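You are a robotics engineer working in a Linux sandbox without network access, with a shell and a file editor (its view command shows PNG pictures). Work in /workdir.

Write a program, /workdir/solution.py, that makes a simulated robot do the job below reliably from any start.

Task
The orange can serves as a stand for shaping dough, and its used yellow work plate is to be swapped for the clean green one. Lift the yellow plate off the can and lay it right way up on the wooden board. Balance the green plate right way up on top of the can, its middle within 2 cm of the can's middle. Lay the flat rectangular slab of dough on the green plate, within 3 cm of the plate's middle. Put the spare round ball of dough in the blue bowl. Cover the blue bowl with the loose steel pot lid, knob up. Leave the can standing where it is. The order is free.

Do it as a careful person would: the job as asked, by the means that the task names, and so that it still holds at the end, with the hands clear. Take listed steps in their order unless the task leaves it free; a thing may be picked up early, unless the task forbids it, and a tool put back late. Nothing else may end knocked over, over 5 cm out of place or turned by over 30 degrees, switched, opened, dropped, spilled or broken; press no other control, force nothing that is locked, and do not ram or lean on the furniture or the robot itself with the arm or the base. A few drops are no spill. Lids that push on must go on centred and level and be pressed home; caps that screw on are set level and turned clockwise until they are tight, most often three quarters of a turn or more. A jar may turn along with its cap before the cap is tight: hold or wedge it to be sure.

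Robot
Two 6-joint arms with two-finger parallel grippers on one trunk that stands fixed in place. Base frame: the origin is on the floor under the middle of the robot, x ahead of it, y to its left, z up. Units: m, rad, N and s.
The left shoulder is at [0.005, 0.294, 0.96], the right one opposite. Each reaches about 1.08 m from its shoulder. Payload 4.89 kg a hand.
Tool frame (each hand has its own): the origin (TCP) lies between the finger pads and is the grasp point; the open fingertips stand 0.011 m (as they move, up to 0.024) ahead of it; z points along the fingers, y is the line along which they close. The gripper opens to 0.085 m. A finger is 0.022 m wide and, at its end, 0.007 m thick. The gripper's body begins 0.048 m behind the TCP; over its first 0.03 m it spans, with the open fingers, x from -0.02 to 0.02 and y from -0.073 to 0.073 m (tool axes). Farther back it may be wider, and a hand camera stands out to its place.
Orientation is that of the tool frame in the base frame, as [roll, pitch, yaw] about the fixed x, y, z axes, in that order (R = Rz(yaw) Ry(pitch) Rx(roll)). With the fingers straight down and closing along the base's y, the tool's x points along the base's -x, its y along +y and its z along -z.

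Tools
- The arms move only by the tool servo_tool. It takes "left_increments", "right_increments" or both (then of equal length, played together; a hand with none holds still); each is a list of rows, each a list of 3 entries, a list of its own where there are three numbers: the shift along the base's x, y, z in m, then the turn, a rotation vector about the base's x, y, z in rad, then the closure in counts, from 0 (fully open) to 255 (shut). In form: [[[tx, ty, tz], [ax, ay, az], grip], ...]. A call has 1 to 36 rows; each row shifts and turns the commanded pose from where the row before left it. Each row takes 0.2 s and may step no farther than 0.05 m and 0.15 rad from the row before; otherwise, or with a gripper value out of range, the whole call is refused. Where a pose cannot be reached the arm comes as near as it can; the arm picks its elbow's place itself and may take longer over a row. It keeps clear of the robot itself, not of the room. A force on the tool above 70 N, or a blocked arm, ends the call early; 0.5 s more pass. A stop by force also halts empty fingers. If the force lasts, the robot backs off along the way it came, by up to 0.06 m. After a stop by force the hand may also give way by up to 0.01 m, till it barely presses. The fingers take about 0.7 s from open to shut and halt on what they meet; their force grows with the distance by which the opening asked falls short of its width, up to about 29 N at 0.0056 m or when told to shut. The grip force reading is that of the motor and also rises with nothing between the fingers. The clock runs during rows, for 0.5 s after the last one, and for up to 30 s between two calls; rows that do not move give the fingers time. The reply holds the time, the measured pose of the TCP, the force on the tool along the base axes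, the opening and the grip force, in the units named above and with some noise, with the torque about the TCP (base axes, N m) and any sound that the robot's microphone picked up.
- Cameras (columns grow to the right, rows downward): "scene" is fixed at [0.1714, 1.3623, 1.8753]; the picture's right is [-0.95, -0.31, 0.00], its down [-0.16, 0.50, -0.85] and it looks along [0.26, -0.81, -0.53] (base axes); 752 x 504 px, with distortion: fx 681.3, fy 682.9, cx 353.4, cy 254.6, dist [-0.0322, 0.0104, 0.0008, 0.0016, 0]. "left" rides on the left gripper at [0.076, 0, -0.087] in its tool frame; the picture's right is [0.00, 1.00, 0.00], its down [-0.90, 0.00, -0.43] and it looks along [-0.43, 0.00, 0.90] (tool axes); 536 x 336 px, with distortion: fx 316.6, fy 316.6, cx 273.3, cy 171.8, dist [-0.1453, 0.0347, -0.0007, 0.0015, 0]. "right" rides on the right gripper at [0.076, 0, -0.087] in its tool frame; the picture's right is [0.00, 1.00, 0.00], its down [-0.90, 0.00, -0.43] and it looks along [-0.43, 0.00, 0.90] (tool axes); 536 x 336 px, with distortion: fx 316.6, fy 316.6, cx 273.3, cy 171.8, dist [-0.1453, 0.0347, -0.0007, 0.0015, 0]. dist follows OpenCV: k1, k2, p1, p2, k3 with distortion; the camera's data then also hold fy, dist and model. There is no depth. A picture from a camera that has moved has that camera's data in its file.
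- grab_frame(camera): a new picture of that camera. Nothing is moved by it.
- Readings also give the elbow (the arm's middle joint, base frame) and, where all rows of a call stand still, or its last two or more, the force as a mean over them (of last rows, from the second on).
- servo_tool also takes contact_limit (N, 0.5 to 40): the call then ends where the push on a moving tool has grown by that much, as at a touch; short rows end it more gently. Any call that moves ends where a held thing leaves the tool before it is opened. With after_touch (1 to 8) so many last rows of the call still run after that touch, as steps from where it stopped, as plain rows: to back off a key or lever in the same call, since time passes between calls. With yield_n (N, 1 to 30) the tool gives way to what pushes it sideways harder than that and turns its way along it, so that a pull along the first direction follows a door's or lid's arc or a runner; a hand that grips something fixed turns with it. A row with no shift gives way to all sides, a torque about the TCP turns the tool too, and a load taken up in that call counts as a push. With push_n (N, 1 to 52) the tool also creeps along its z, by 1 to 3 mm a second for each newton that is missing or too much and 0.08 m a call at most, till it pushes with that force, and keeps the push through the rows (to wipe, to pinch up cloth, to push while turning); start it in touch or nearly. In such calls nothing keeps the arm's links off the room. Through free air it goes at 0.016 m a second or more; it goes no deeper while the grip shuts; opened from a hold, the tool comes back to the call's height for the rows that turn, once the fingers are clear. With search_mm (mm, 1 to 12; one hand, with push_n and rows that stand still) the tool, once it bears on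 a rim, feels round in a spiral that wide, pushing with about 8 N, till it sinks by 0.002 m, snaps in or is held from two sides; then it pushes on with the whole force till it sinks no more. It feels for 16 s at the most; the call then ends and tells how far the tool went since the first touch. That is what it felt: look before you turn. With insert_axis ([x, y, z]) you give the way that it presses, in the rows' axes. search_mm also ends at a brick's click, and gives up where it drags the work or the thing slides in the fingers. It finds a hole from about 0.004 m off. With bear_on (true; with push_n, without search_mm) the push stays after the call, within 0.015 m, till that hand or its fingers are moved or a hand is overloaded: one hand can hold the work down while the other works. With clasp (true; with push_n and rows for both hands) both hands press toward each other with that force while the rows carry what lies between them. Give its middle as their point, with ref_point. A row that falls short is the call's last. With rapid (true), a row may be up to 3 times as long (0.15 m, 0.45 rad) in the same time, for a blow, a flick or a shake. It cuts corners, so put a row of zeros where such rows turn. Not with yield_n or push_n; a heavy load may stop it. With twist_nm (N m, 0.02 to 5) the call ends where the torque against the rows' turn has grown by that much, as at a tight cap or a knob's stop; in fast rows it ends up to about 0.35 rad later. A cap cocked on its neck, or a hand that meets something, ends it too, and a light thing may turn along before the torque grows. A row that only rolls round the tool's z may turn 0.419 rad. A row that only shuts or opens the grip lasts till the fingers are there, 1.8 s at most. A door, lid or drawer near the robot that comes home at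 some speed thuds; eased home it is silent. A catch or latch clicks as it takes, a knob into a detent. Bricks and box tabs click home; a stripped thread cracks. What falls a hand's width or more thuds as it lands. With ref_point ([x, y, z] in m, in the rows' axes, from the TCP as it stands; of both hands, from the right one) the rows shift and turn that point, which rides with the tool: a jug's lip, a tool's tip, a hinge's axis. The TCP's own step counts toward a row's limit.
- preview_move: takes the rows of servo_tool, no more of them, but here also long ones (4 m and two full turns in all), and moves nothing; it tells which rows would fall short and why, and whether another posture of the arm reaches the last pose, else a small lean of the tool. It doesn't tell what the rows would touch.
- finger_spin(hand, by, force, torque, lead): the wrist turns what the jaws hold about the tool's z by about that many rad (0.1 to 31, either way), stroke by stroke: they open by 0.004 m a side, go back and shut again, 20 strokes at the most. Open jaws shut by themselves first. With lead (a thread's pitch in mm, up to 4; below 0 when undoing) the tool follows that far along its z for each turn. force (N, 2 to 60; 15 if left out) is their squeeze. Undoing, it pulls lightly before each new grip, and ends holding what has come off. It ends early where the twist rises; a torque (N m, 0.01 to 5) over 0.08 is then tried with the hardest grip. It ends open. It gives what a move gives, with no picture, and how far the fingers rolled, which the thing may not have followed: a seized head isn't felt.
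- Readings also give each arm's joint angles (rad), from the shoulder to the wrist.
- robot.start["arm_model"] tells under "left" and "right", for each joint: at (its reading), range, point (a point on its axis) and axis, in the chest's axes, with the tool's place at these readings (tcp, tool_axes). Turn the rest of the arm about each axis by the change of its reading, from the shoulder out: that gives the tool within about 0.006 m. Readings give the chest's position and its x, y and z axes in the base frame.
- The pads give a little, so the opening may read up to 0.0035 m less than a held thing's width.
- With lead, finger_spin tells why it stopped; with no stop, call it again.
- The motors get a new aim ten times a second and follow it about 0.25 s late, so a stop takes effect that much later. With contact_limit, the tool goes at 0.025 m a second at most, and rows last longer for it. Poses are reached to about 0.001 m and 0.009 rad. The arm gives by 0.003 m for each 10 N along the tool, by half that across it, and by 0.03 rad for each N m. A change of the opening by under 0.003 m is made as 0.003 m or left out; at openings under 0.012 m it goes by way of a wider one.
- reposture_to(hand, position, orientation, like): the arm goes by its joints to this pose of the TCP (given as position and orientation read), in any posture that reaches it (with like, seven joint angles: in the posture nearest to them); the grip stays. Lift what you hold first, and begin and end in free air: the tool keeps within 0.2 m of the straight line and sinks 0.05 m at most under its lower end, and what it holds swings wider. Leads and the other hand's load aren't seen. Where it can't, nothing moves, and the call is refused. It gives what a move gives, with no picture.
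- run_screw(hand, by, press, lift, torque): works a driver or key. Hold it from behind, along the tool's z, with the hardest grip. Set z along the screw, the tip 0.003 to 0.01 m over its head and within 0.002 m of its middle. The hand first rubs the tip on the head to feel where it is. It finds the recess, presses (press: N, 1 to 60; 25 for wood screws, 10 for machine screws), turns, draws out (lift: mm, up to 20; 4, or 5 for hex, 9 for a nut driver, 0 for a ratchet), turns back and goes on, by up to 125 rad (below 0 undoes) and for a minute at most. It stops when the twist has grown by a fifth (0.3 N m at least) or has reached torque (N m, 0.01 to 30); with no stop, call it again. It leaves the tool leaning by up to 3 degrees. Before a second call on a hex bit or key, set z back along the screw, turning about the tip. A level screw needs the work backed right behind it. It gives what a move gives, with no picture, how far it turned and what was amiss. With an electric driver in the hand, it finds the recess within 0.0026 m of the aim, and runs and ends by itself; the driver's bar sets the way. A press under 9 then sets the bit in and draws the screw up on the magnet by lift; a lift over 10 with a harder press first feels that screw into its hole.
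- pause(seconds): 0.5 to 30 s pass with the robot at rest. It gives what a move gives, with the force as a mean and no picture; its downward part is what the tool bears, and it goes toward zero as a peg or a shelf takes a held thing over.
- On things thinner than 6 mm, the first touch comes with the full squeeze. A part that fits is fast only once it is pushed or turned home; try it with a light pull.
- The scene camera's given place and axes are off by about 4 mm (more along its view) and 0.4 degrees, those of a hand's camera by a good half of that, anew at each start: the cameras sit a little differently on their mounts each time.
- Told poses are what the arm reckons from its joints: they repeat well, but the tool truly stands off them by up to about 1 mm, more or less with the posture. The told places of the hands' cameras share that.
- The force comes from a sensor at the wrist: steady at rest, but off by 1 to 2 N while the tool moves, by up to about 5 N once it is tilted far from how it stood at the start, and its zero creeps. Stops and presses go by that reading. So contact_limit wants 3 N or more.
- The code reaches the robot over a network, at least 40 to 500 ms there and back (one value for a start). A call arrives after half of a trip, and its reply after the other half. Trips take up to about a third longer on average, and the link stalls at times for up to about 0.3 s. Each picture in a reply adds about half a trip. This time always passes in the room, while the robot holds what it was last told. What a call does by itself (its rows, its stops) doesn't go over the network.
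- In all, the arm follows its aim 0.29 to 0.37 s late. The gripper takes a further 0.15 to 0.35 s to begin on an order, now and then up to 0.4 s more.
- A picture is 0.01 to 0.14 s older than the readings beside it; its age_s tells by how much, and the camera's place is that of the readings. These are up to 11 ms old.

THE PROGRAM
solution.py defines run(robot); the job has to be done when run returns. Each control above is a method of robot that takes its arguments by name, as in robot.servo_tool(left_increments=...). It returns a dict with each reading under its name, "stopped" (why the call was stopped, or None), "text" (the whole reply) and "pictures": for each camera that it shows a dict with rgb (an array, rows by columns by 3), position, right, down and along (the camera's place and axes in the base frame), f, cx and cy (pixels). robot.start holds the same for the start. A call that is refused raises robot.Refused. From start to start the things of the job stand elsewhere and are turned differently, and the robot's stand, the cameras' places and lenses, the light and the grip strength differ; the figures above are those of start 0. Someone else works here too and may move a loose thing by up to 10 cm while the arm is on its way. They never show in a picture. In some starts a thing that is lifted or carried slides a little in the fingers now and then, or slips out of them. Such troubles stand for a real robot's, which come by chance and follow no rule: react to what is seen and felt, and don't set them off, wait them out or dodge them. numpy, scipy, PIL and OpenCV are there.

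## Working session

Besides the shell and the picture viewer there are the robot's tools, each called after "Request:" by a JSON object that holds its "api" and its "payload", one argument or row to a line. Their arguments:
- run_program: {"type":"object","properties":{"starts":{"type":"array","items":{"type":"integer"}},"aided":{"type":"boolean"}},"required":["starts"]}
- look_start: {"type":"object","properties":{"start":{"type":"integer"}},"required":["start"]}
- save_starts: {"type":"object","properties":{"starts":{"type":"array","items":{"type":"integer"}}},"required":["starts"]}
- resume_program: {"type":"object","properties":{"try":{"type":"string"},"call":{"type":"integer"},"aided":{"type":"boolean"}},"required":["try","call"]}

Start 0 reads:
time: 0.0
left_position: [0.4643, 0.0965, 1.188]
left_orientation: [3.142, 0.0, -3.141]
left_wrist_force: [0.0, 0.0, 0.0]
left_torque: [0.0, 0.0, 0.0]
left_grip_width: 0.0853
left_finger_force: 0.2
left_joint angles: [0.414, 0.026, 0.0, 1.429, 1.454, 1.571, 0.414]
left_elbow: [0.0672, 0.409, 1.385]
right_position: [0.4087, -0.2401, 1.2508]
right_orientation: [-3.141, 0.0, -3.142]
right_wrist_force: [0.0, 0.0, 0.0]
right_torque: [0.0, 0.0, 0.0]
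right_grip_width: 0.0853
right_finger_force: 0.3
right_joint angles: [0.127, -0.248, 0.0, 1.504, 1.258, 1.571, 0.127]
right_elbow: [-0.044, -0.4259, 1.372]
chest position: [0.0001, 0.0, 0.9598]
chest axes: [[1.0, -0.0002, 0.0], [0.0002, 1.0, 0.0], [0.0, 0.0, 1.0]]
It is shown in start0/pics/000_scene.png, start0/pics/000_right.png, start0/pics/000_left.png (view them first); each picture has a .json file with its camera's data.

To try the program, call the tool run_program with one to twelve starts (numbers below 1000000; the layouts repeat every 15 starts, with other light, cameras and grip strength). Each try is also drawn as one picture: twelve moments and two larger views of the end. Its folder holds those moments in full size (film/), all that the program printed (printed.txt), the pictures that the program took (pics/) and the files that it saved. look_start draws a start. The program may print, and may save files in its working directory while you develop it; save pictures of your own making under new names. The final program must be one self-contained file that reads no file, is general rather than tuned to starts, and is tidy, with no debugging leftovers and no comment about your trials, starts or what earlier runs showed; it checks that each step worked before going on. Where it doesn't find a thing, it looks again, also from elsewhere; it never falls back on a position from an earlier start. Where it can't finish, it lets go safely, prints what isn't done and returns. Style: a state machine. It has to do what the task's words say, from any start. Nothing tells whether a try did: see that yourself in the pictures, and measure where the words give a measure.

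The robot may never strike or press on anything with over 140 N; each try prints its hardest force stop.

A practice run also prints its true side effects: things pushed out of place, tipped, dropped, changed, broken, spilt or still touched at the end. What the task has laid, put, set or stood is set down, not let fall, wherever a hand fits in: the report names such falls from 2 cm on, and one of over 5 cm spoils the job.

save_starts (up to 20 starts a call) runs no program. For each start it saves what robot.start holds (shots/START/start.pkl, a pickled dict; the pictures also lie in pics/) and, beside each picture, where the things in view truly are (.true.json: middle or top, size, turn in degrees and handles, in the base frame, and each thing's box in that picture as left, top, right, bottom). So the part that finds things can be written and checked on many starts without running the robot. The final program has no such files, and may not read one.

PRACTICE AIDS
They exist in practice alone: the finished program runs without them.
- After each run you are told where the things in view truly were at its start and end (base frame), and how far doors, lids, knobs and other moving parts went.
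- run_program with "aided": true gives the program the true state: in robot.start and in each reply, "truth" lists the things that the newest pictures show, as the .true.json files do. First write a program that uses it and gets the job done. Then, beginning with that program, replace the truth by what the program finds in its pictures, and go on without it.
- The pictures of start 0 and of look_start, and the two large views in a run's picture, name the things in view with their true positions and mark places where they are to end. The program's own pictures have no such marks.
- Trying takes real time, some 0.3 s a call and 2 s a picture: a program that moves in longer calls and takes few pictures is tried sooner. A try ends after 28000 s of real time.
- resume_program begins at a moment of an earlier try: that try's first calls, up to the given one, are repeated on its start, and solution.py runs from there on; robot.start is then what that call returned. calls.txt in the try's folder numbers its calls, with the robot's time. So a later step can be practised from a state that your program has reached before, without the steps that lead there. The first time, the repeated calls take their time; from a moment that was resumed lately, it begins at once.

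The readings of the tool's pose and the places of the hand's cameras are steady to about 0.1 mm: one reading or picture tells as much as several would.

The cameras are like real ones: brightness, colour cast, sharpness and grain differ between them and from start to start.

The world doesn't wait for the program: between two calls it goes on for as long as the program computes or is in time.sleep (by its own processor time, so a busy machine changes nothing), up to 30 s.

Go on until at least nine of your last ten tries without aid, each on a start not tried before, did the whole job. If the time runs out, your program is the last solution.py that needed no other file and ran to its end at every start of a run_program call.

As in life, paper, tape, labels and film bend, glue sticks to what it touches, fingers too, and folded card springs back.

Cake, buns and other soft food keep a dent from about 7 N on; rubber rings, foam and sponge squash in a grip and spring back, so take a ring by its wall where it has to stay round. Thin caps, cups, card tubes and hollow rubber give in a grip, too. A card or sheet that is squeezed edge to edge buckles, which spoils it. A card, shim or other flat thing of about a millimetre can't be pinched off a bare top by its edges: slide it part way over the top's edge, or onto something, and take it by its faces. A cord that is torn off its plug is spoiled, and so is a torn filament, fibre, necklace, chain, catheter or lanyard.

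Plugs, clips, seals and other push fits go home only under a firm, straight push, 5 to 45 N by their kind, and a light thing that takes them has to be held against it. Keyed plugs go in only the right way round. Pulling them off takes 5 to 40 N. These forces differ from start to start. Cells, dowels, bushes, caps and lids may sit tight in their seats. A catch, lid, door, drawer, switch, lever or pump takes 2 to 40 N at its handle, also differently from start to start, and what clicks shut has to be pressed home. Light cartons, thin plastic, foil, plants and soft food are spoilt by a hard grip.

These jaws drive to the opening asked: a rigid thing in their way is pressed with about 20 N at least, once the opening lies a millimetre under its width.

```bash
cd /workdir; ls -laR . | head -50; cat start0/pics/*.json; nproc; free -g; python3 -c "import cv2, numpy, scipy; print(cv2.__version__, numpy.__version__, scipy.__version__)"; python3 --version
```

```text
.:
total 16
drwxr-xr-x  4 agent agent 4096 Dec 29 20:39 .
drwxr-xr-x 22 root  root  4096 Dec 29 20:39 ..
drwxr-xr-x  2 agent agent 4096 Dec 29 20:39 pics
drwxr-xr-x  3 agent agent 4096 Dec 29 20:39 start0

./pics:
total 8
drwxr-xr-x 2 agent agent 4096 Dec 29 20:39 .
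drwxr-xr-x 4 agent agent 4096 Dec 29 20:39 ..

./start0:
total 12
drwxr-xr-x 3 agent agent 4096 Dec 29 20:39 .
drwxr-xr-x 4 agent agent 4096 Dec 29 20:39 ..
drwxr-xr-x 2 agent agent 4096 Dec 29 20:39 pics

./start0/pics:
total 1160
drwxr-xr-x 2 agent agent   4096 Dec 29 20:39 .
drwxr-xr-x 3 agent agent   4096 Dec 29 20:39 ..
-rw-r--r-- 1 agent agent    276 Jan  1  1970 000_left.json
-rw-r--r-- 1 agent agent 253131 Jan  1  1970 000_left.png
-rw-r--r-- 1 agent agent    276 Jan  1  1970 000_right.json
-rw-r--r-- 1 agent agent 303080 Jan  1  1970 000_right.png
-rw-r--r-- 1 agent agent    276 Jan  1  1970 000_scene.json
-rw-r--r-- 1 agent agent 608984 Jan  1  1970 000_scene.png
{"position": [0.3891, 0.0965, 1.2746], "right": [0.0006, 1.0, -0.0001], "down": [0.9039, -0.0005, 0.4278], "along": [0.4278, -0.0003, -0.9039], "f": 316.6, "cx": 273.3, "cy": 171.8, "fy": 316.6, "dist": [-0.1453, 0.0347, -0.0007, 0.0015, 0], "model": "radial", "age_s": 0.023}{"position": [0.3324, -0.2406, 1.3374], "right": [-0.0009, 1.0, -0.001], "down": [0.9034, 0.0011, 0.4288], "along": [0.4288, -0.0006, -0.9034], "f": 316.6, "cx": 273.3, "cy": 171.8, "fy": 316.6, "dist": [-0.1453, 0.0347, -0.0007, 0.0015, 0], "model": "radial", "age_s": 0.038}{"position": [0.1714, 1.3623, 1.8753], "right": [-0.9505, -0.3108, 0.0], "down": [-0.1648, 0.504, -0.8479], "along": [0.2635, -0.8059, -0.5302], "f": 681.3, "cx": 353.4, "cy": 254.6, "fy": 682.9, "dist": [-0.0322, 0.0104, 0.0008, 0.0016, 0], "model": "radial", "age_s": 0.046}2
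               total        used        free      shared  buff/cache   available
Mem:               3           0           3           0           0           3
Swap:              0           0           0
4.12.0 2.3.5 1.16.1
Python 3.13.15
```

View /workdir/start0/pics/000_scene.png

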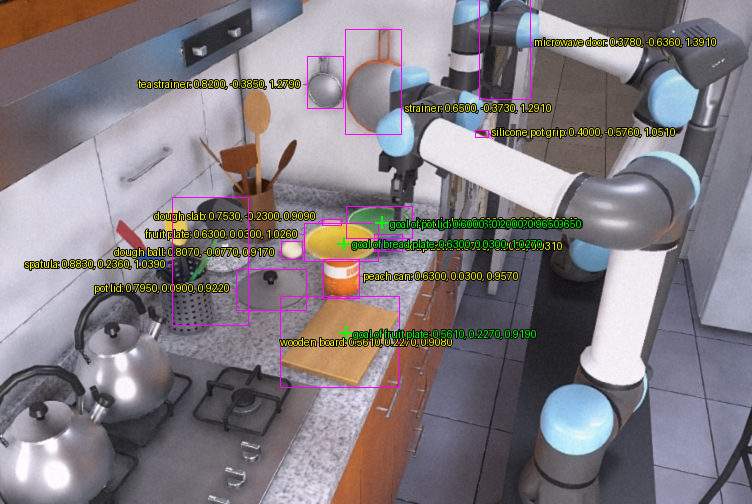

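View /workdir/start0/pics/000_right.png

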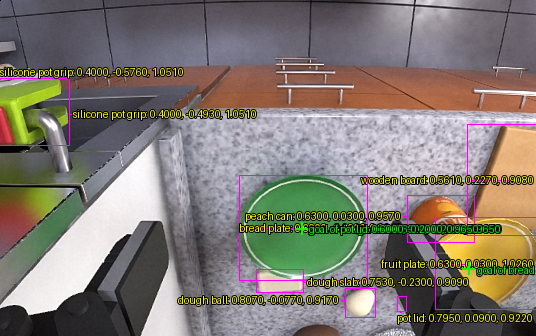

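View /workdir/start0/pics/000_left.png

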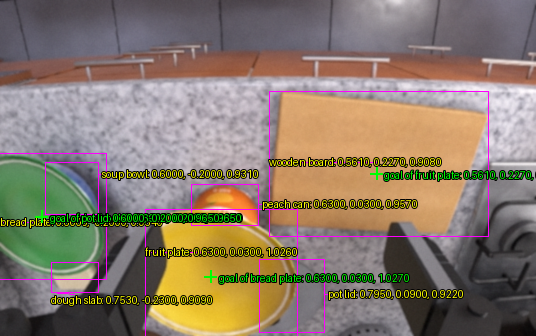

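Request:
{"api": "save_starts", "payload": {
  "starts": [0,1,2,3,4,5,6,7,8,9,10,11,12,13,14,15,16,17,18,19]
}}

```text
shots/0: start.pkl, pics/000_scene.true.json, pics/000_right.true.json, pics/000_left.true.json
shots/1: start.pkl, pics/000_scene.true.json, pics/000_right.true.json, pics/000_left.true.json
shots/2: start.pkl, pics/000_scene.true.json, pics/000_right.true.json, pics/000_left.true.json
shots/3: start.pkl, pics/000_scene.true.json, pics/000_right.true.json, pics/000_left.true.json
shots/4: start.pkl, pics/000_scene.true.json, pics/000_right.true.json, pics/000_left.true.json
shots/5: start.pkl, pics/000_scene.true.json, pics/000_right.true.json, pics/000_left.true.json
shots/6: start.pkl, pics/000_scene.true.json, pics/000_right.true.json, pics/000_left.true.json
shots/7: start.pkl, pics/000_scene.true.json, pics/000_right.true.json, pics/000_left.true.json
shots/8: start.pkl, pics/000_scene.true.json, pics/000_right.true.json, pics/000_left.true.json
shots/9: start.pkl, pics/000_scene.true.json, pics/000_right.true.json, pics/000_left.true.json
shots/10: start.pkl, pics/000_scene.true.json, pics/000_right.true.json, pics/000_left.true.json
shots/11: start.pkl, pics/000_scene.true.json, pics/000_right.true.json, pics/000_left.true.json
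shots/12: start.pkl, pics/000_scene.true.json, pics/000_right.true.json, pics/000_left.true.json
shots/13: start.pkl, pics/000_scene.true.json, pics/000_right.true.json, pics/000_left.true.json
shots/14: start.pkl, pics/000_scene.true.json, pics/000_right.true.json, pics/000_left.true.json
shots/15: start.pkl, pics/000_scene.true.json, pics/000_right.true.json, pics/000_left.true.json
shots/16: start.pkl, pics/000_scene.true.json, pics/000_right.true.json, pics/000_left.true.json
shots/17: start.pkl, pics/000_scene.true.json, pics/000_right.true.json, pics/000_left.true.json
shots/18: start.pkl, pics/000_scene.true.json, pics/000_right.true.json, pics/000_left.true.json
shots/19: start.pkl, pics/000_scene.true.json, pics/000_right.true.json, pics/000_left.true.json
```

```bash
cd /workdir; ls -la shots/0 shots/0/pics; cat shots/0/pics/000_scene.true.json; echo; python3 -c "
import pickle
d=pickle.load(open('shots/0/start.pkl','rb'))
for k,v in d.items():
    if k=='pictures':
        for c,p in v.items(): print(c,{a:(b if a!='rgb' else b.shape) for a,b in p.items()})
    else: print(k,':',v)
"
```

```text
shots/0:
total 2184
drwxr-xr-x  3 agent agent    4096 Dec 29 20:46 .
drwxr-xr-x 22 agent agent    4096 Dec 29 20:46 ..
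drwxr-xr-x  2 agent agent    4096 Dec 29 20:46 pics
-rw-r--r--  1 agent agent 2222591 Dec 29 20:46 start.pkl

shots/0/pics:
total 1156
drwxr-xr-x 2 agent agent   4096 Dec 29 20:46 .
drwxr-xr-x 3 agent agent   4096 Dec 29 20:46 ..
-rw-r--r-- 1 agent agent    276 Jan  1  1970 000_left.json
-rw-r--r-- 1 agent agent 245746 Jan  1  1970 000_left.png
-rw-r--r-- 1 agent agent   2272 Jan  1  1970 000_left.true.json
-rw-r--r-- 1 agent agent    276 Jan  1  1970 000_right.json
-rw-r--r-- 1 agent agent 294192 Jan  1  1970 000_right.png
-rw-r--r-- 1 agent agent   2329 Jan  1  1970 000_right.true.json
-rw-r--r-- 1 agent agent    276 Jan  1  1970 000_scene.json
-rw-r--r-- 1 agent agent 606620 Jan  1  1970 000_scene.png
-rw-r--r-- 1 agent agent   2448 Jan  1  1970 000_scene.true.json
{"time_s": 0.0, "things": [{"name": "fruit plate", "centre": [0.63, 0.03, 1.026], "size": [0.18, 0.18, 0.023], "yaw": -90.0, "tilt": 0, "foot_top_z": [1.015, 1.038], "box": [304, 223, 378, 261]}, {"name": "wooden board", "centre": [0.561, 0.227, 0.908], "size": [0.26, 0.18, 0.016], "yaw": -95.0, "tilt": 0, "foot_top_z": [0.9, 0.916], "box": [280, 296, 399, 387]}, {"name": "bread plate", "centre": [0.6, -0.2, 0.964], "size": [0.18, 0.18, 0.023], "yaw": -90.0, "tilt": 0, "foot_top_z": [0.953, 0.975], "box": [346, 206, 412, 238]}, {"name": "peach can", "centre": [0.63, 0.03, 0.957], "size": [0.09, 0.09, 0.115], "yaw": -90.0, "tilt": 0, "foot_top_z": [0.9, 1.015], "box": [323, 259, 359, 298]}, {"name": "dough slab", "centre": [0.753, -0.23, 0.909], "size": [0.08, 0.05, 0.018], "yaw": 95.0, "tilt": 0, "foot_top_z": [0.9, 0.918], "box": [322, 219, 341, 225]}, {"name": "dough ball", "centre": [0.807, -0.077, 0.917], "size": [0.058, 0.058, 0.035], "yaw": -91.0, "tilt": 13, "foot_top_z": [0.89, 0.943], "box": [281,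 241, 302, 259]}, {"name": "soup bowl", "centre": [0.6, -0.2, 0.931], "size": [0.14, 0.133, 0.061], "yaw": -90.0, "tilt": 0, "foot_top_z": [0.9, 0.961], "box": [374, 234, 402, 251]}, {"name": "pot lid", "centre": [0.795, 0.09, 0.922], "size": [0.178, 0.178, 0.045], "yaw": -90.0, "tilt": 0, "foot_top_z": [0.9, 0.945], "box": [236, 269, 306, 310]}, {"name": "strainer", "centre": [0.65, -0.373, 1.291], "size": [0.047, 0.21, 0.294], "yaw": -90.0, "tilt": 2, "foot_top_z": [1.143, 1.439], "box": [345, 29, 401, 134]}, {"name": "silicone pot grip", "centre": [0.4, -0.493, 1.051], "size": [0.076, 0.041, 0.118], "yaw": -90.0, "tilt": 0, "foot_top_z": [0.992, 1.11]}, {"name": "silicone pot grip", "centre": [0.4, -0.576, 1.051], "size": [0.076, 0.041, 0.118], "yaw": -90.0, "tilt": 0, "foot_top_z": [0.992, 1.11], "box": [475, 130, 488, 137]}, {"name": "microwave door", "centre": [0.378, -0.636, 1.391], "handles": [[0.326, -0.792, 1.391]], "moves": "turns", "axis": [0.0, 0.0, -1.0], "pivot": [0.364, -0.455, 1.385], "now": 0.0, "shut_open": [0.0, 100.0], "box": [479, -15, 530, 99]}, {"name": "tea strainer", "centre": [0.82, -0.385, 1.279], "size": [0.024, 0.1, 0.149], "yaw": -90.0, "tilt": 4, "foot_top_z": [1.203, 1.354], "box": [307, 56, 343, 108]}, {"name": "spatula", "centre": [0.883, 0.236, 1.039], "size": [0.096, 0.074, 0.314], "yaw": -126.0, "tilt": 24, "foot_top_z": [0.872, 1.206], "box": [172, 197, 248, 325]}]}
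stopped : None
text : time: 0.0
left_position: [0.4643, 0.0965, 1.188]
left_orientation: [3.142, 0.0, -3.141]
left_wrist_force: [0.0, 0.0, 0.0]
left_torque: [0.0, 0.0, 0.0]
left_grip_width: 0.0853
left_finger_force: 0.2
left_joint angles: [0.414, 0.026, 0.0, 1.429, 1.454, 1.571, 0.414]
left_elbow: [0.0672, 0.409, 1.385]
right_position: [0.4087, -0.2401, 1.2508]
right_orientation: [-3.141, 0.0, -3.142]
right_wrist_force: [0.0, 0.0, 0.0]
right_torque: [0.0, 0.0, 0.0]
right_grip_width: 0.0853
right_finger_force: 0.3
right_joint angles: [0.127, -0.248, 0.0, 1.504, 1.258, 1.571, 0.127]
right_elbow: [-0.044, -0.4259, 1.372]
chest position: [0.0001, 0.0, 0.9598]
chest axes: [[1.0, -0.0002, 0.0], [0.0002, 1.0, 0.0], [0.0, 0.0, 1.0]]
time : 0.0
left_position : [0.4643, 0.0965, 1.188]
left_orientation : [3.142, 0.0, -3.141]
left_wrist_force : [0.0, 0.0, 0.0]
left_torque : [0.0, 0.0, 0.0]
left_grip_width : 0.0853
left_finger_force : 0.2
left_joint angles : [0.414, 0.026, 0.0, 1.429, 1.454, 1.571, 0.414]
left_elbow : [0.0672, 0.409, 1.385]
right_position : [0.4087, -0.2401, 1.2508]
right_orientation : [-3.141, 0.0, -3.142]
right_wrist_force : [0.0, 0.0, 0.0]
right_torque : [0.0, 0.0, 0.0]
right_grip_width : 0.0853
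right_finger_force : 0.3
right_joint angles : [0.127, -0.248, 0.0, 1.504, 1.258, 1.571, 0.127]
right_elbow : [-0.044, -0.4259, 1.372]
chest position : [0.0001, 0.0, 0.9598]
chest axes : [[1.0, -0.0002, 0.0], [0.0002, 1.0, 0.0], [0.0, 0.0, 1.0]]
scene {'position': array([0.1714, 1.3623, 1.8753]), 'right': array([-0.9505, -0.3108,  0.    ]), 'down': array([-0.1648,  0.504 , -0.8479]), 'along': array([ 0.2635, -0.8059, -0.5302]), 'f': 681.3, 'cx': 353.4, 'cy': 254.6, 'fy': 682.9, 'dist': array([-0.0322,  0.0104,  0.0008,  0.0016,  0.    ]), 'model': 'radial', 'age_s': 0.046, 'rgb': (504, 752, 3)}
right {'position': array([ 0.3324, -0.2406,  1.3374]), 'right': array([-9.e-04,  1.e+00, -1.e-03]), 'down': array([0.9034, 0.0011, 0.4288]), 'along': array([ 4.288e-01, -6.000e-04, -9.034e-01]), 'f': 316.6, 'cx': 273.3, 'cy': 171.8, 'fy': 316.6, 'dist': array([-0.1453,  0.0347, -0.0007,  0.0015,  0.    ]), 'model': 'radial', 'age_s': 0.038, 'rgb': (336, 536, 3)}
left {'position': array([0.3891, 0.0965, 1.2746]), 'right': array([ 6.e-04,  1.e+00, -1.e-04]), 'down': array([ 9.039e-01, -5.000e-04,  4.278e-01]), 'along': array([ 4.278e-01, -3.000e-04, -9.039e-01]), 'f': 316.6, 'cx': 273.3, 'cy': 171.8, 'fy': 316.6, 'dist': array([-0.1453,  0.0347, -0.0007,  0.0015,  0.    ]), 'model': 'radial', 'age_s': 0.023, 'rgb': (336, 536, 3)}
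arm_model : {'left': {'at': [0.41329, 0.02601, 0.0, 1.42873, 1.45386, 1.57115, 0.41294], 'range': [[-2.96706, 2.96706], [-1.65806, 1.95477], [0.0, 0.0], [0.03491, 2.86234], [-1.15192, 4.76475], [-2.96706, 2.96706], [-3.05433, 3.05433]], 'point': [[0.06, 0.42, 0.0], [0.0046, 0.2936, 0.0], [0.0046, 0.2936, 0.0], [0.0673, 0.4091, 0.4249], [0.4239, 0.2527, 0.4703], [0.3729, 0.1364, 0.4703], [0.4644, 0.0963, 0.3702]], 'axis': [[0.0, 0.0, -1.0], [0.4017, 0.9158, 0.0], [0.0, 0.0, 0.0], [0.4017, 0.9158, 0.0], [-0.4017, -0.9158, 0.0], [0.9158, -0.4017, -0.0009], [0.0007, -0.0006, 1.0]], 'slides': [False, False, False, False, False, False, False], 'tcp': [0.4643, 0.0964, 0.2281], 'tool_axes': [[-1.0, 0.0004, 0.0007], [0.0004, 1.0, 0.0006], [-0.0007, 0.0006, -1.0]]}, 'right': {'at': [0.12776, -0.24784, 0.0, 1.50535, 1.25768, 1.5708, 0.12671], 'range': [[-2.96706, 2.96706], [-1.65806, 1.95477], [0.0, 0.0], [0.03491, 2.86234], [-1.15192, 4.76475], [-2.96706, 2.96706], [-3.05433, 3.05433]], 'point': [[0.06, -0.42, 0.0], [0.0424, -0.2831, 0.0], [0.0424, -0.2831, 0.0], [-0.0443, -0.4263, 0.412], [0.3256, -0.3788, 0.5328], [0.3094, -0.2529, 0.5328], [0.4086, -0.2401, 0.4329]], 'axis': [[0.0, 0.0, 1.0], [-0.1274, 0.9918, 0.0], [0.0, 0.0, 0.0], [-0.1274, 0.9918, 0.0], [0.1274, -0.9918, 0.0], [-0.9919, -0.1274, -0.0002], [0.0002, 0.0001, -1.0]], 'slides': [False, False, False, False, False, False, False], 'tcp': [0.4087, -0.2401, 0.2908], 'tool_axes': [[-1.0, -0.0011, -0.0002], [-0.0011, 1.0, 0.0001], [0.0002, 0.0001, -1.0]]}}
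```

```bash
cd /workdir; cat > truth.py <<'E'
import json,glob,pickle,numpy as np
def truth(s):
    T={}
    for c in ['scene','left','right']:
        for t in json.load(open(f'shots/{s}/pics/000_{c}.true.json'))['things']:
            T.setdefault(t['name'],t)
    return T
def start(s): return pickle.load(open(f'shots/{s}/start.pkl','rb'))
if __name__=='__main__':
  for s in range(20):
    T=truth(s); d=start(s)
    print('==',s,'L',d['left_position'],d['left_orientation'],'R',d['right_position'],d['right_orientation'],d['chest position'], d['pictures']['scene']['position'])
    for n,t in T.items():
        print('    ',n,t['centre'],t.get('size'),t.get('yaw'),t.get('tilt'),t.get('foot_top_z'))
E
python3 truth.py | grep -v -e silicone -e microwave | head -150
```

```text
== 0 L [0.4643, 0.0965, 1.188] [3.142, 0.0, -3.141] R [0.4087, -0.2401, 1.2508] [-3.141, 0.0, -3.142] [0.0001, 0.0, 0.9598] [0.1714 1.3623 1.8753]
     fruit plate [0.63, 0.03, 1.026] [0.18, 0.18, 0.023] -90.0 0 [1.015, 1.038]
     wooden board [0.561, 0.227, 0.908] [0.26, 0.18, 0.016] -95.0 0 [0.9, 0.916]
     bread plate [0.6, -0.2, 0.964] [0.18, 0.18, 0.023] -90.0 0 [0.953, 0.975]
     peach can [0.63, 0.03, 0.957] [0.09, 0.09, 0.115] -90.0 0 [0.9, 1.015]
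     dough slab [0.753, -0.23, 0.909] [0.08, 0.05, 0.018] 95.0 0 [0.9, 0.918]
     dough ball [0.807, -0.077, 0.917] [0.058, 0.058, 0.035] -91.0 13 [0.89, 0.943]
     soup bowl [0.6, -0.2, 0.931] [0.14, 0.133, 0.061] -90.0 0 [0.9, 0.961]
     pot lid [0.795, 0.09, 0.922] [0.178, 0.178, 0.045] -90.0 0 [0.9, 0.945]
     strainer [0.65, -0.373, 1.291] [0.047, 0.21, 0.294] -90.0 2 [1.143, 1.439]
     tea strainer [0.82, -0.385, 1.279] [0.024, 0.1, 0.149] -90.0 4 [1.203, 1.354]
     spatula [0.883, 0.236, 1.039] [0.096, 0.074, 0.314] -126.0 24 [0.872, 1.206]
== 1 L [0.5177, 0.215, 1.1966] [-3.141, -0.004, 3.14] R [0.515, -0.2216, 1.1742] [3.142, 0.0, -3.142] [0.0001, -0.0, 0.9599] [0.2757 0.6742 1.5184]
     fruit plate [0.68, 0.03, 1.026] [0.18, 0.18, 0.023] -90.0 0 [1.015, 1.038]
     wooden board [0.635, 0.242, 0.908] [0.26, 0.18, 0.016] -82.0 0 [0.9, 0.916]
     bread plate [0.65, -0.2, 0.964] [0.18, 0.18, 0.023] -90.0 0 [0.953, 0.975]
     peach can [0.68, 0.03, 0.957] [0.09, 0.09, 0.115] -90.0 0 [0.9, 1.015]
     dough slab [0.728, -0.066, 0.909] [0.08, 0.05, 0.018] -166.0 0 [0.9, 0.918]
     dough ball [0.857, -0.077, 0.917] [0.058, 0.058, 0.035] -91.0 13 [0.89, 0.943]
     soup bowl [0.65, -0.2, 0.931] [0.14, 0.133, 0.061] -90.0 0 [0.9, 0.961]
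     pot lid [0.845, 0.09, 0.922] [0.178, 0.178, 0.045] -90.0 0 [0.9, 0.945]
     wooden spoon [0.947, -0.148, 1.05] [0.04, 0.111, 0.322] -162.0 31 [0.89, 1.209]
     spatula [0.933, 0.236, 1.039] [0.096, 0.074, 0.314] -126.0 24 [0.872, 1.206]
== 2 L [0.4604, 0.1148, 1.1848] [-3.142, 0.0, -3.142] R [0.5182, -0.2908, 1.1965] [-3.142, 0.0, 3.14] [0.0, 0.0002, 0.96] [0.4939 0.6289 1.5626]
     fruit plate [0.73, -0.02, 1.026] [0.18, 0.18, 0.023] -90.0 0 [1.015, 1.038]
     wooden board [0.71, 0.2, 0.908] [0.26, 0.18, 0.016] 0.0 0 [0.9, 0.916]
     bread plate [0.7, -0.25, 0.964] [0.18, 0.18, 0.023] -90.0 0 [0.953, 0.975]
     peach can [0.73, -0.02, 0.957] [0.09, 0.09, 0.115] -90.0 0 [0.9, 1.015]
     dough slab [0.793, -0.122, 0.909] [0.08, 0.05, 0.018] -155.0 0 [0.9, 0.918]
     dough ball [0.907, -0.127, 0.917] [0.058, 0.058, 0.035] -91.0 13 [0.89, 0.943]
     soup bowl [0.7, -0.25, 0.931] [0.14, 0.133, 0.061] -90.0 0 [0.9, 0.961]
     pot lid [0.895, 0.04, 0.922] [0.178, 0.178, 0.045] -90.0 0 [0.9, 0.945]
     strainer [0.75, -0.423, 1.291] [0.047, 0.21, 0.294] -90.0 2 [1.143, 1.439]
     tea strainer [0.92, -0.435, 1.279] [0.024, 0.1, 0.149] -90.0 4 [1.203, 1.354]
== 3 L [0.3703, 0.1167, 1.2469] [-3.14, 0.003, -3.141] R [0.4738, -0.2993, 1.1989] [-3.141, 0.0, -3.139] [0.0, -0.0, 0.9599] [0.368  0.8876 1.7856]
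     fruit plate [0.68, -0.02, 1.026] [0.18, 0.18, 0.023] -90.0 0 [1.015, 1.038]
     wooden board [0.66, 0.2, 0.908] [0.26, 0.18, 0.016] 0.0 0 [0.9, 0.916]
     bread plate [0.65, -0.25, 0.964] [0.18, 0.18, 0.023] -90.0 0 [0.953, 0.975]
     peach can [0.68, -0.02, 0.957] [0.09, 0.09, 0.115] -90.0 0 [0.9, 1.015]
     dough slab [0.695, -0.127, 0.909] [0.08, 0.05, 0.018] -8.0 0 [0.9, 0.918]
     dough ball [0.857, -0.127, 0.917] [0.058, 0.058, 0.035] -91.0 13 [0.89, 0.943]
     soup bowl [0.65, -0.25, 0.931] [0.14, 0.133, 0.061] -90.0 0 [0.9, 0.961]
     pot lid [0.845, 0.04, 0.922] [0.178, 0.178, 0.045] -90.0 0 [0.9, 0.945]
     strainer [0.7, -0.423, 1.291] [0.047, 0.21, 0.294] -90.0 2 [1.143, 1.439]
     tea strainer [0.87, -0.434, 1.279] [0.024, 0.1, 0.149] -90.0 4 [1.203, 1.354]
== 4 L [0.458, 0.1238, 1.2194] [-3.141, 0.0, 3.142] R [0.4753, -0.2963, 1.2625] [3.14, 0.002, 3.14] [-0.0001, -0.0, 0.9599] [0.6746 0.7036 1.5017]
     fruit plate [0.68, -0.07, 1.026] [0.18, 0.18, 0.023] -90.0 0 [1.015, 1.038]
     wooden board [0.603, 0.166, 0.908] [0.26, 0.18, 0.016] 2.0 0 [0.9, 0.916]
     bread plate [0.65, -0.3, 0.964] [0.18, 0.18, 0.023] -90.0 0 [0.953, 0.975]
     peach can [0.68, -0.07, 0.957] [0.09, 0.09, 0.115] -90.0 0 [0.9, 1.015]
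     dough slab [0.778, -0.235, 0.909] [0.08, 0.05, 0.018] -1.0 0 [0.9, 0.918]
     dough ball [0.857, -0.177, 0.917] [0.058, 0.058, 0.035] -91.0 13 [0.89, 0.943]
     soup bowl [0.65, -0.3, 0.931] [0.14, 0.133, 0.061] -90.0 0 [0.9, 0.961]
     pot lid [0.845, -0.01, 0.922] [0.178, 0.178, 0.045] -90.0 0 [0.9, 0.945]
     strainer [0.7, -0.473, 1.291] [0.047, 0.21, 0.294] -90.0 2 [1.143, 1.439]
     oven function knob [0.491, -0.628, 1.18] None None None None
     tea strainer [0.87, -0.485, 1.279] [0.024, 0.1, 0.149] -90.0 4 [1.203, 1.354]
== 5 L [0.3872, 0.023, 1.2262] [-3.141, 0.0, 3.141] R [0.4601, -0.3198, 1.1844] [-3.141, 0.0, 3.141] [-0.0001, -0.0001, 0.9599] [0.3877 0.768  1.8949]
     fruit plate [0.63, -0.07, 1.026] [0.18, 0.18, 0.023] -90.0 0 [1.015, 1.038]
     wooden board [0.61, 0.15, 0.908] [0.26, 0.18, 0.016] 0.0 0 [0.9, 0.916]
     bread plate [0.6, -0.3, 0.964] [0.18, 0.18, 0.023] -90.0 0 [0.953, 0.975]
     peach can [0.63, -0.07, 0.957] [0.09, 0.09, 0.115] -90.0 0 [0.9, 1.015]
     dough slab [0.71, -0.235, 0.909] [0.08, 0.05, 0.018] 81.0 0 [0.9, 0.918]
     dough ball [0.807, -0.177, 0.917] [0.058, 0.058, 0.035] -91.0 13 [0.89, 0.943]
     soup bowl [0.6, -0.3, 0.931] [0.14, 0.133, 0.061] -90.0 0 [0.9, 0.961]
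     pot lid [0.795, -0.01, 0.922] [0.178, 0.178, 0.045] -90.0 0 [0.9, 0.945]
     strainer [0.65, -0.473, 1.291] [0.047, 0.21, 0.294] -90.0 2 [1.143, 1.439]
     tea strainer [0.82, -0.484, 1.279] [0.024, 0.1, 0.149] -90.0 4 [1.203, 1.354]
     wooden spoon [0.897, -0.248, 1.05] [0.04, 0.111, 0.322] -162.0 31 [0.89, 1.209]
== 6 L [0.3604, 0.1459, 1.2696] [3.141, 0.0, -3.141] R [0.4766, -0.2953, 1.2249] [-3.14, 0.0, 3.14] [0.0001, -0.0001, 0.9601] [0.1526 0.9033 1.7099]
     fruit plate [0.73, 0.03, 1.026] [0.18, 0.18, 0.023] -90.0 0 [1.015, 1.038]
     wooden board [0.71, 0.25, 0.908] [0.26, 0.18, 0.016] 0.0 0 [0.9, 0.916]
     bread plate [0.7, -0.2, 0.964] [0.18, 0.18, 0.023] -90.0 0 [0.953, 0.975]
     peach can [0.73, 0.03, 0.957] [0.09, 0.09, 0.115] -90.0 0 [0.9, 1.015]
     dough slab [0.694, -0.078, 0.909] [0.08, 0.05, 0.018] 175.0 0 [0.9, 0.918]
     dough ball [0.907, -0.077, 0.917] [0.058, 0.058, 0.035] -91.0 13 [0.89, 0.943]
     soup bowl [0.7, -0.2, 0.931] [0.14, 0.133, 0.061] -90.0 0 [0.9, 0.961]
     pot lid [0.895, 0.09, 0.922] [0.178, 0.178, 0.045] -90.0 0 [0.9, 0.945]
     strainer [0.75, -0.373, 1.291] [0.047, 0.21, 0.294] -90.0 2 [1.143, 1.439]
== 7 L [0.5305, 0.1817, 1.1946] [3.142, 0.0, 3.142] R [0.5008, -0.3676, 1.2509] [-3.142, 0.0, 3.141] [0.0001, 0.0, 0.9601] [0.5621 0.8696 1.8973]
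     fruit plate [0.73, -0.02, 1.026] [0.18, 0.18, 0.023] -90.0 0 [1.015, 1.038]
     wooden board [0.71, 0.2, 0.908] [0.26, 0.18, 0.016] 0.0 0 [0.9, 0.916]
     bread plate [0.7, -0.25, 0.964] [0.18, 0.18, 0.023] -90.0 0 [0.953, 0.975]
     peach can [0.73, -0.02, 0.957] [0.09, 0.09, 0.115] -90.0 0 [0.9, 1.015]
     dough slab [0.839, -0.173, 0.909] [0.08, 0.05, 0.018] -92.0 0 [0.9, 0.918]
     dough ball [0.907, -0.127, 0.917] [0.058, 0.058, 0.035] -91.0 13 [0.89, 0.943]
     soup bowl [0.7, -0.25, 0.931] [0.14, 0.133, 0.061] -90.0 0 [0.9, 0.961]
     pot lid [0.895, 0.04, 0.922] [0.178, 0.178, 0.045] -90.0 0 [0.9, 0.945]
     oven function knob [0.541, -0.577, 1.18] None None None None
     strainer [0.75, -0.423, 1.291] [0.047, 0.21, 0.294] -90.0 2 [1.143, 1.439]
== 8 L [0.4631, 0.1011, 1.1997] [-3.14, -0.002, -3.141] R [0.4855, -0.2807, 1.2241] [-3.142, 0.0, 3.14] [-0.0001, -0.0001, 0.9599] [0.4888 0.9354 1.7494]
     fruit plate [0.73, -0.02, 1.026] [0.18, 0.18, 0.023] -90.0 0 [1.015, 1.038]
     wooden board [0.71, 0.2, 0.908] [0.26, 0.18, 0.016] 0.0 0 [0.9, 0.916]
     bread plate [0.7, -0.25, 0.964] [0.18, 0.18, 0.023] -90.0 0 [0.953, 0.975]
     peach can [0.73, -0.02, 0.957] [0.09, 0.09, 0.115] -90.0 0 [0.9, 1.015]
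     dough slab [0.861, -0.278, 0.909] [0.08, 0.05, 0.018] 92.0 0 [0.9, 0.918]
     dough ball [0.907, -0.127, 0.917] [0.058, 0.058, 0.035] -91.0 13 [0.89, 0.943]
     soup bowl [0.7, -0.25, 0.931] [0.14, 0.133, 0.061] -90.0 0 [0.9, 0.961]
     pot lid [0.895, 0.04, 0.922] [0.178, 0.178, 0.045] -90.0 0 [0.9, 0.945]
     strainer [0.75, -0.423, 1.291] [0.047, 0.21, 0.294] -90.0 2 [1.143, 1.439]
     oven function knob [0.541, -0.578, 1.18] None None None None
== 9 L [0.3739, 0.1027, 1.2749] [-3.141, 0.0, 3.141] R [0.4391, -0.3487, 1.2597] [3.14, 0.0, 3.138] [0.0001, 0.0, 0.9599] [0.4154 1.0893 2.1415]
     fruit plate [0.68, -0.07, 1.026] [0.18, 0.18, 0.023] -90.0 0 [1.015, 1.038]
     wooden board [0.66, 0.15, 0.908] [0.26, 0.18, 0.016] 0.0 0 [0.9, 0.916]
     bread plate [0.65, -0.3, 0.964] [0.18, 0.18, 0.023] -90.0 0 [0.953, 0.975]
     peach can [0.68, -0.07, 0.957] [0.09, 0.09, 0.115] -90.0 0 [0.9, 1.015]
     dough slab [0.73, -0.175, 0.909] [0.08, 0.05, 0.018] -1.0 0 [0.9, 0.918]
     dough ball [0.857, -0.177, 0.917] [0.058, 0.058, 0.035] -91.0 13 [0.89, 0.943]
     soup bowl [0.65, -0.3, 0.931] [0.14, 0.133, 0.061] -90.0 0 [0.9, 0.961]
     pot lid [0.845, -0.01, 0.922] [0.178, 0.178, 0.045] -90.0 0 [0.9, 0.945]
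     strainer [0.7, -0.473, 1.291] [0.047, 0.21, 0.294] -90.0 2 [1.143, 1.439]
     oven function knob [0.491, -0.628, 1.18] None None None None
== 10 L [0.4579, 0.1225, 1.1995] [-3.142, 0.0, -3.141] R [0.483, -0.2846, 1.2185] [3.141, 0.0, 3.142] [0.0, 0.0, 0.96] [0.4684 0.9013 1.9047]
     fruit plate [0.63, -0.02, 1.026] [0.18, 0.18, 0.023] -90.0 0 [1.015, 1.038]
     wooden board [0.576, 0.246, 0.908] [0.26, 0.18, 0.016] 177.0 0 [0.9, 0.916]
     bread plate [0.6, -0.25, 0.964] [0.18, 0.18, 0.023] -90.0 0 [0.953, 0.975]
     peach can [0.63, -0.02, 0.957] [0.09, 0.09, 0.115] -90.0 0 [0.9, 1.015]
     dough slab [0.735, -0.216, 0.909] [0.08, 0.05, 0.018] -158.0 0 [0.9, 0.918]
     dough ball [0.807, -0.127, 0.917] [0.058, 0.058, 0.035] -91.0 13 [0.89, 0.943]
     soup bowl [0.6, -0.25, 0.931] [0.14, 0.133, 0.061] -90.0 0 [0.9, 0.961]
     pot lid [0.795, 0.04, 0.922] [0.178, 0.178, 0.045] -90.0 0 [0.9, 0.945]
     strainer [0.65, -0.423, 1.291] [0.047, 0.21, 0.294] -90.0 2 [1.143, 1.439]
     oven function knob [0.441, -0.578, 1.18] None None None None
== 11 L [0.4634, 0.1045, 1.1765] [3.14, 0.0, 3.14] R [0.4175, -0.2261, 1.2116] [-3.14, -0.002, 3.141] [0.0, -0.0, 0.9599] [0.338  1.1313 1.5644]
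     fruit plate [0.68, 0.03, 1.026] [0.18, 0.18, 0.023] -90.0 0 [1.015, 1.038]
     wooden board [0.579, 0.252, 0.908] [0.26, 0.18, 0.016] 85.0 0 [0.9, 0.916]
     bread plate [0.65, -0.2, 0.964] [0.18, 0.18, 0.023] -90.0 0 [0.953, 0.975]
     peach can [0.68, 0.03, 0.957] [0.09, 0.09, 0.115] -90.0 0 [0.9, 1.015]
     dough slab [0.758, -0.073, 0.909] [0.08, 0.05, 0.018] -97.0 0 [0.9, 0.918]
     dough ball [0.857, -0.077, 0.917] [0.058, 0.058, 0.035] -91.0 13 [0.89, 0.943]
     soup bowl [0.65, -0.2, 0.931] [0.14, 0.133, 0.061] -90.0 0 [0.9, 0.961]
     pot lid [0.845, 0.09, 0.922] [0.178, 0.178, 0.045] -90.0 0 [0.9, 0.945]
     strainer [0.7, -0.373, 1.291] [0.047, 0.21, 0.294] -90.0 2 [1.143, 1.439]
== 12 L [0.3587, 0.148, 1.2662] [-3.142, -0.002, 3.142] R [0.3492, -0.1697, 1.2374] [3.14, 0.0, 3.142] [-0.0001, -0.0, 0.9601] [0.0194 1.2506 2.0466]
     fruit plate [0.58, 0.08, 1.026] [0.18, 0.18, 0.023] -90.0 0 [1.015, 1.038]
     wooden board [0.505, 0.281, 0.908] [0.26, 0.18, 0.016] -174.0 0 [0.9, 0.916]
     bread plate [0.55, -0.15, 0.964] [0.18, 0.18, 0.023] -90.0 0 [0.953, 0.975]
     peach can [0.58, 0.08, 0.957] [0.09, 0.09, 0.115] -90.0 0 [0.9, 1.015]
     dough slab [0.662, -0.277, 0.909] [0.08, 0.05, 0.018] 79.0 0 [0.9, 0.918]
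     dough ball [0.757, -0.027, 0.917] [0.058, 0.058, 0.035] -91.0 13 [0.89, 0.943]
     soup bowl [0.55, -0.15, 0.931] [0.14, 0.133, 0.061] -90.0 0 [0.9, 0.961]
     pot lid [0.745, 0.14, 0.922] [0.178, 0.178, 0.045] -90.0 0 [0.9, 0.945]
     strainer [0.6, -0.323, 1.291] [0.047, 0.21, 0.294] -90.0 2 [1.143, 1.439]
== 13 L [0.4555, 0.1322, 1.2061] [-3.142, 0.0, 3.142] R [0.3988, -0.2571, 1.2508] [-3.141, 0.0, -3.141] [-0.0, 0.0, 0.9602] [0.3554 1.0066 1.6721]
     fruit plate [0.68, 0.03, 1.026] [0.18, 0.18, 0.023] -90.0 0 [1.015, 1.038]
     wooden board [0.597, 0.214, 0.908] [0.26, 0.18, 0.016] -1.0 0 [0.9, 0.916]
     bread plate [0.65, -0.2, 0.964] [0.18, 0.18, 0.023] -90.0 0 [0.953, 0.975]
     peach can [0.68, 0.03, 0.957] [0.09, 0.09, 0.115] -90.0 0 [0.9, 1.015]
     dough slab [0.694, -0.335, 0.909] [0.08, 0.05, 0.018] 20.0 0 [0.9, 0.918]
     dough ball [0.857, -0.077, 0.917] [0.058, 0.058, 0.035] -91.0 13 [0.89, 0.943]
```

```bash
cd /workdir; mkdir -p view; python3 -c "
import cv2,numpy as np
from truth import *
for g in range(4):
    ims=[]
    for s in range(g*4,g*4+4):
        im=cv2.imread(f'shots/{s}/pics/000_scene.png'); cv2.putText(im,str(s),(10,30),0,1,(0,255,255),2); ims.append(cv2.resize(im,(752,504)))
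    cv2.imwrite(f'view/sc{g}.png',np.vstack([np.hstack(ims[:2]),np.hstack(ims[2:])]))
"
```

```text
(no output)
```

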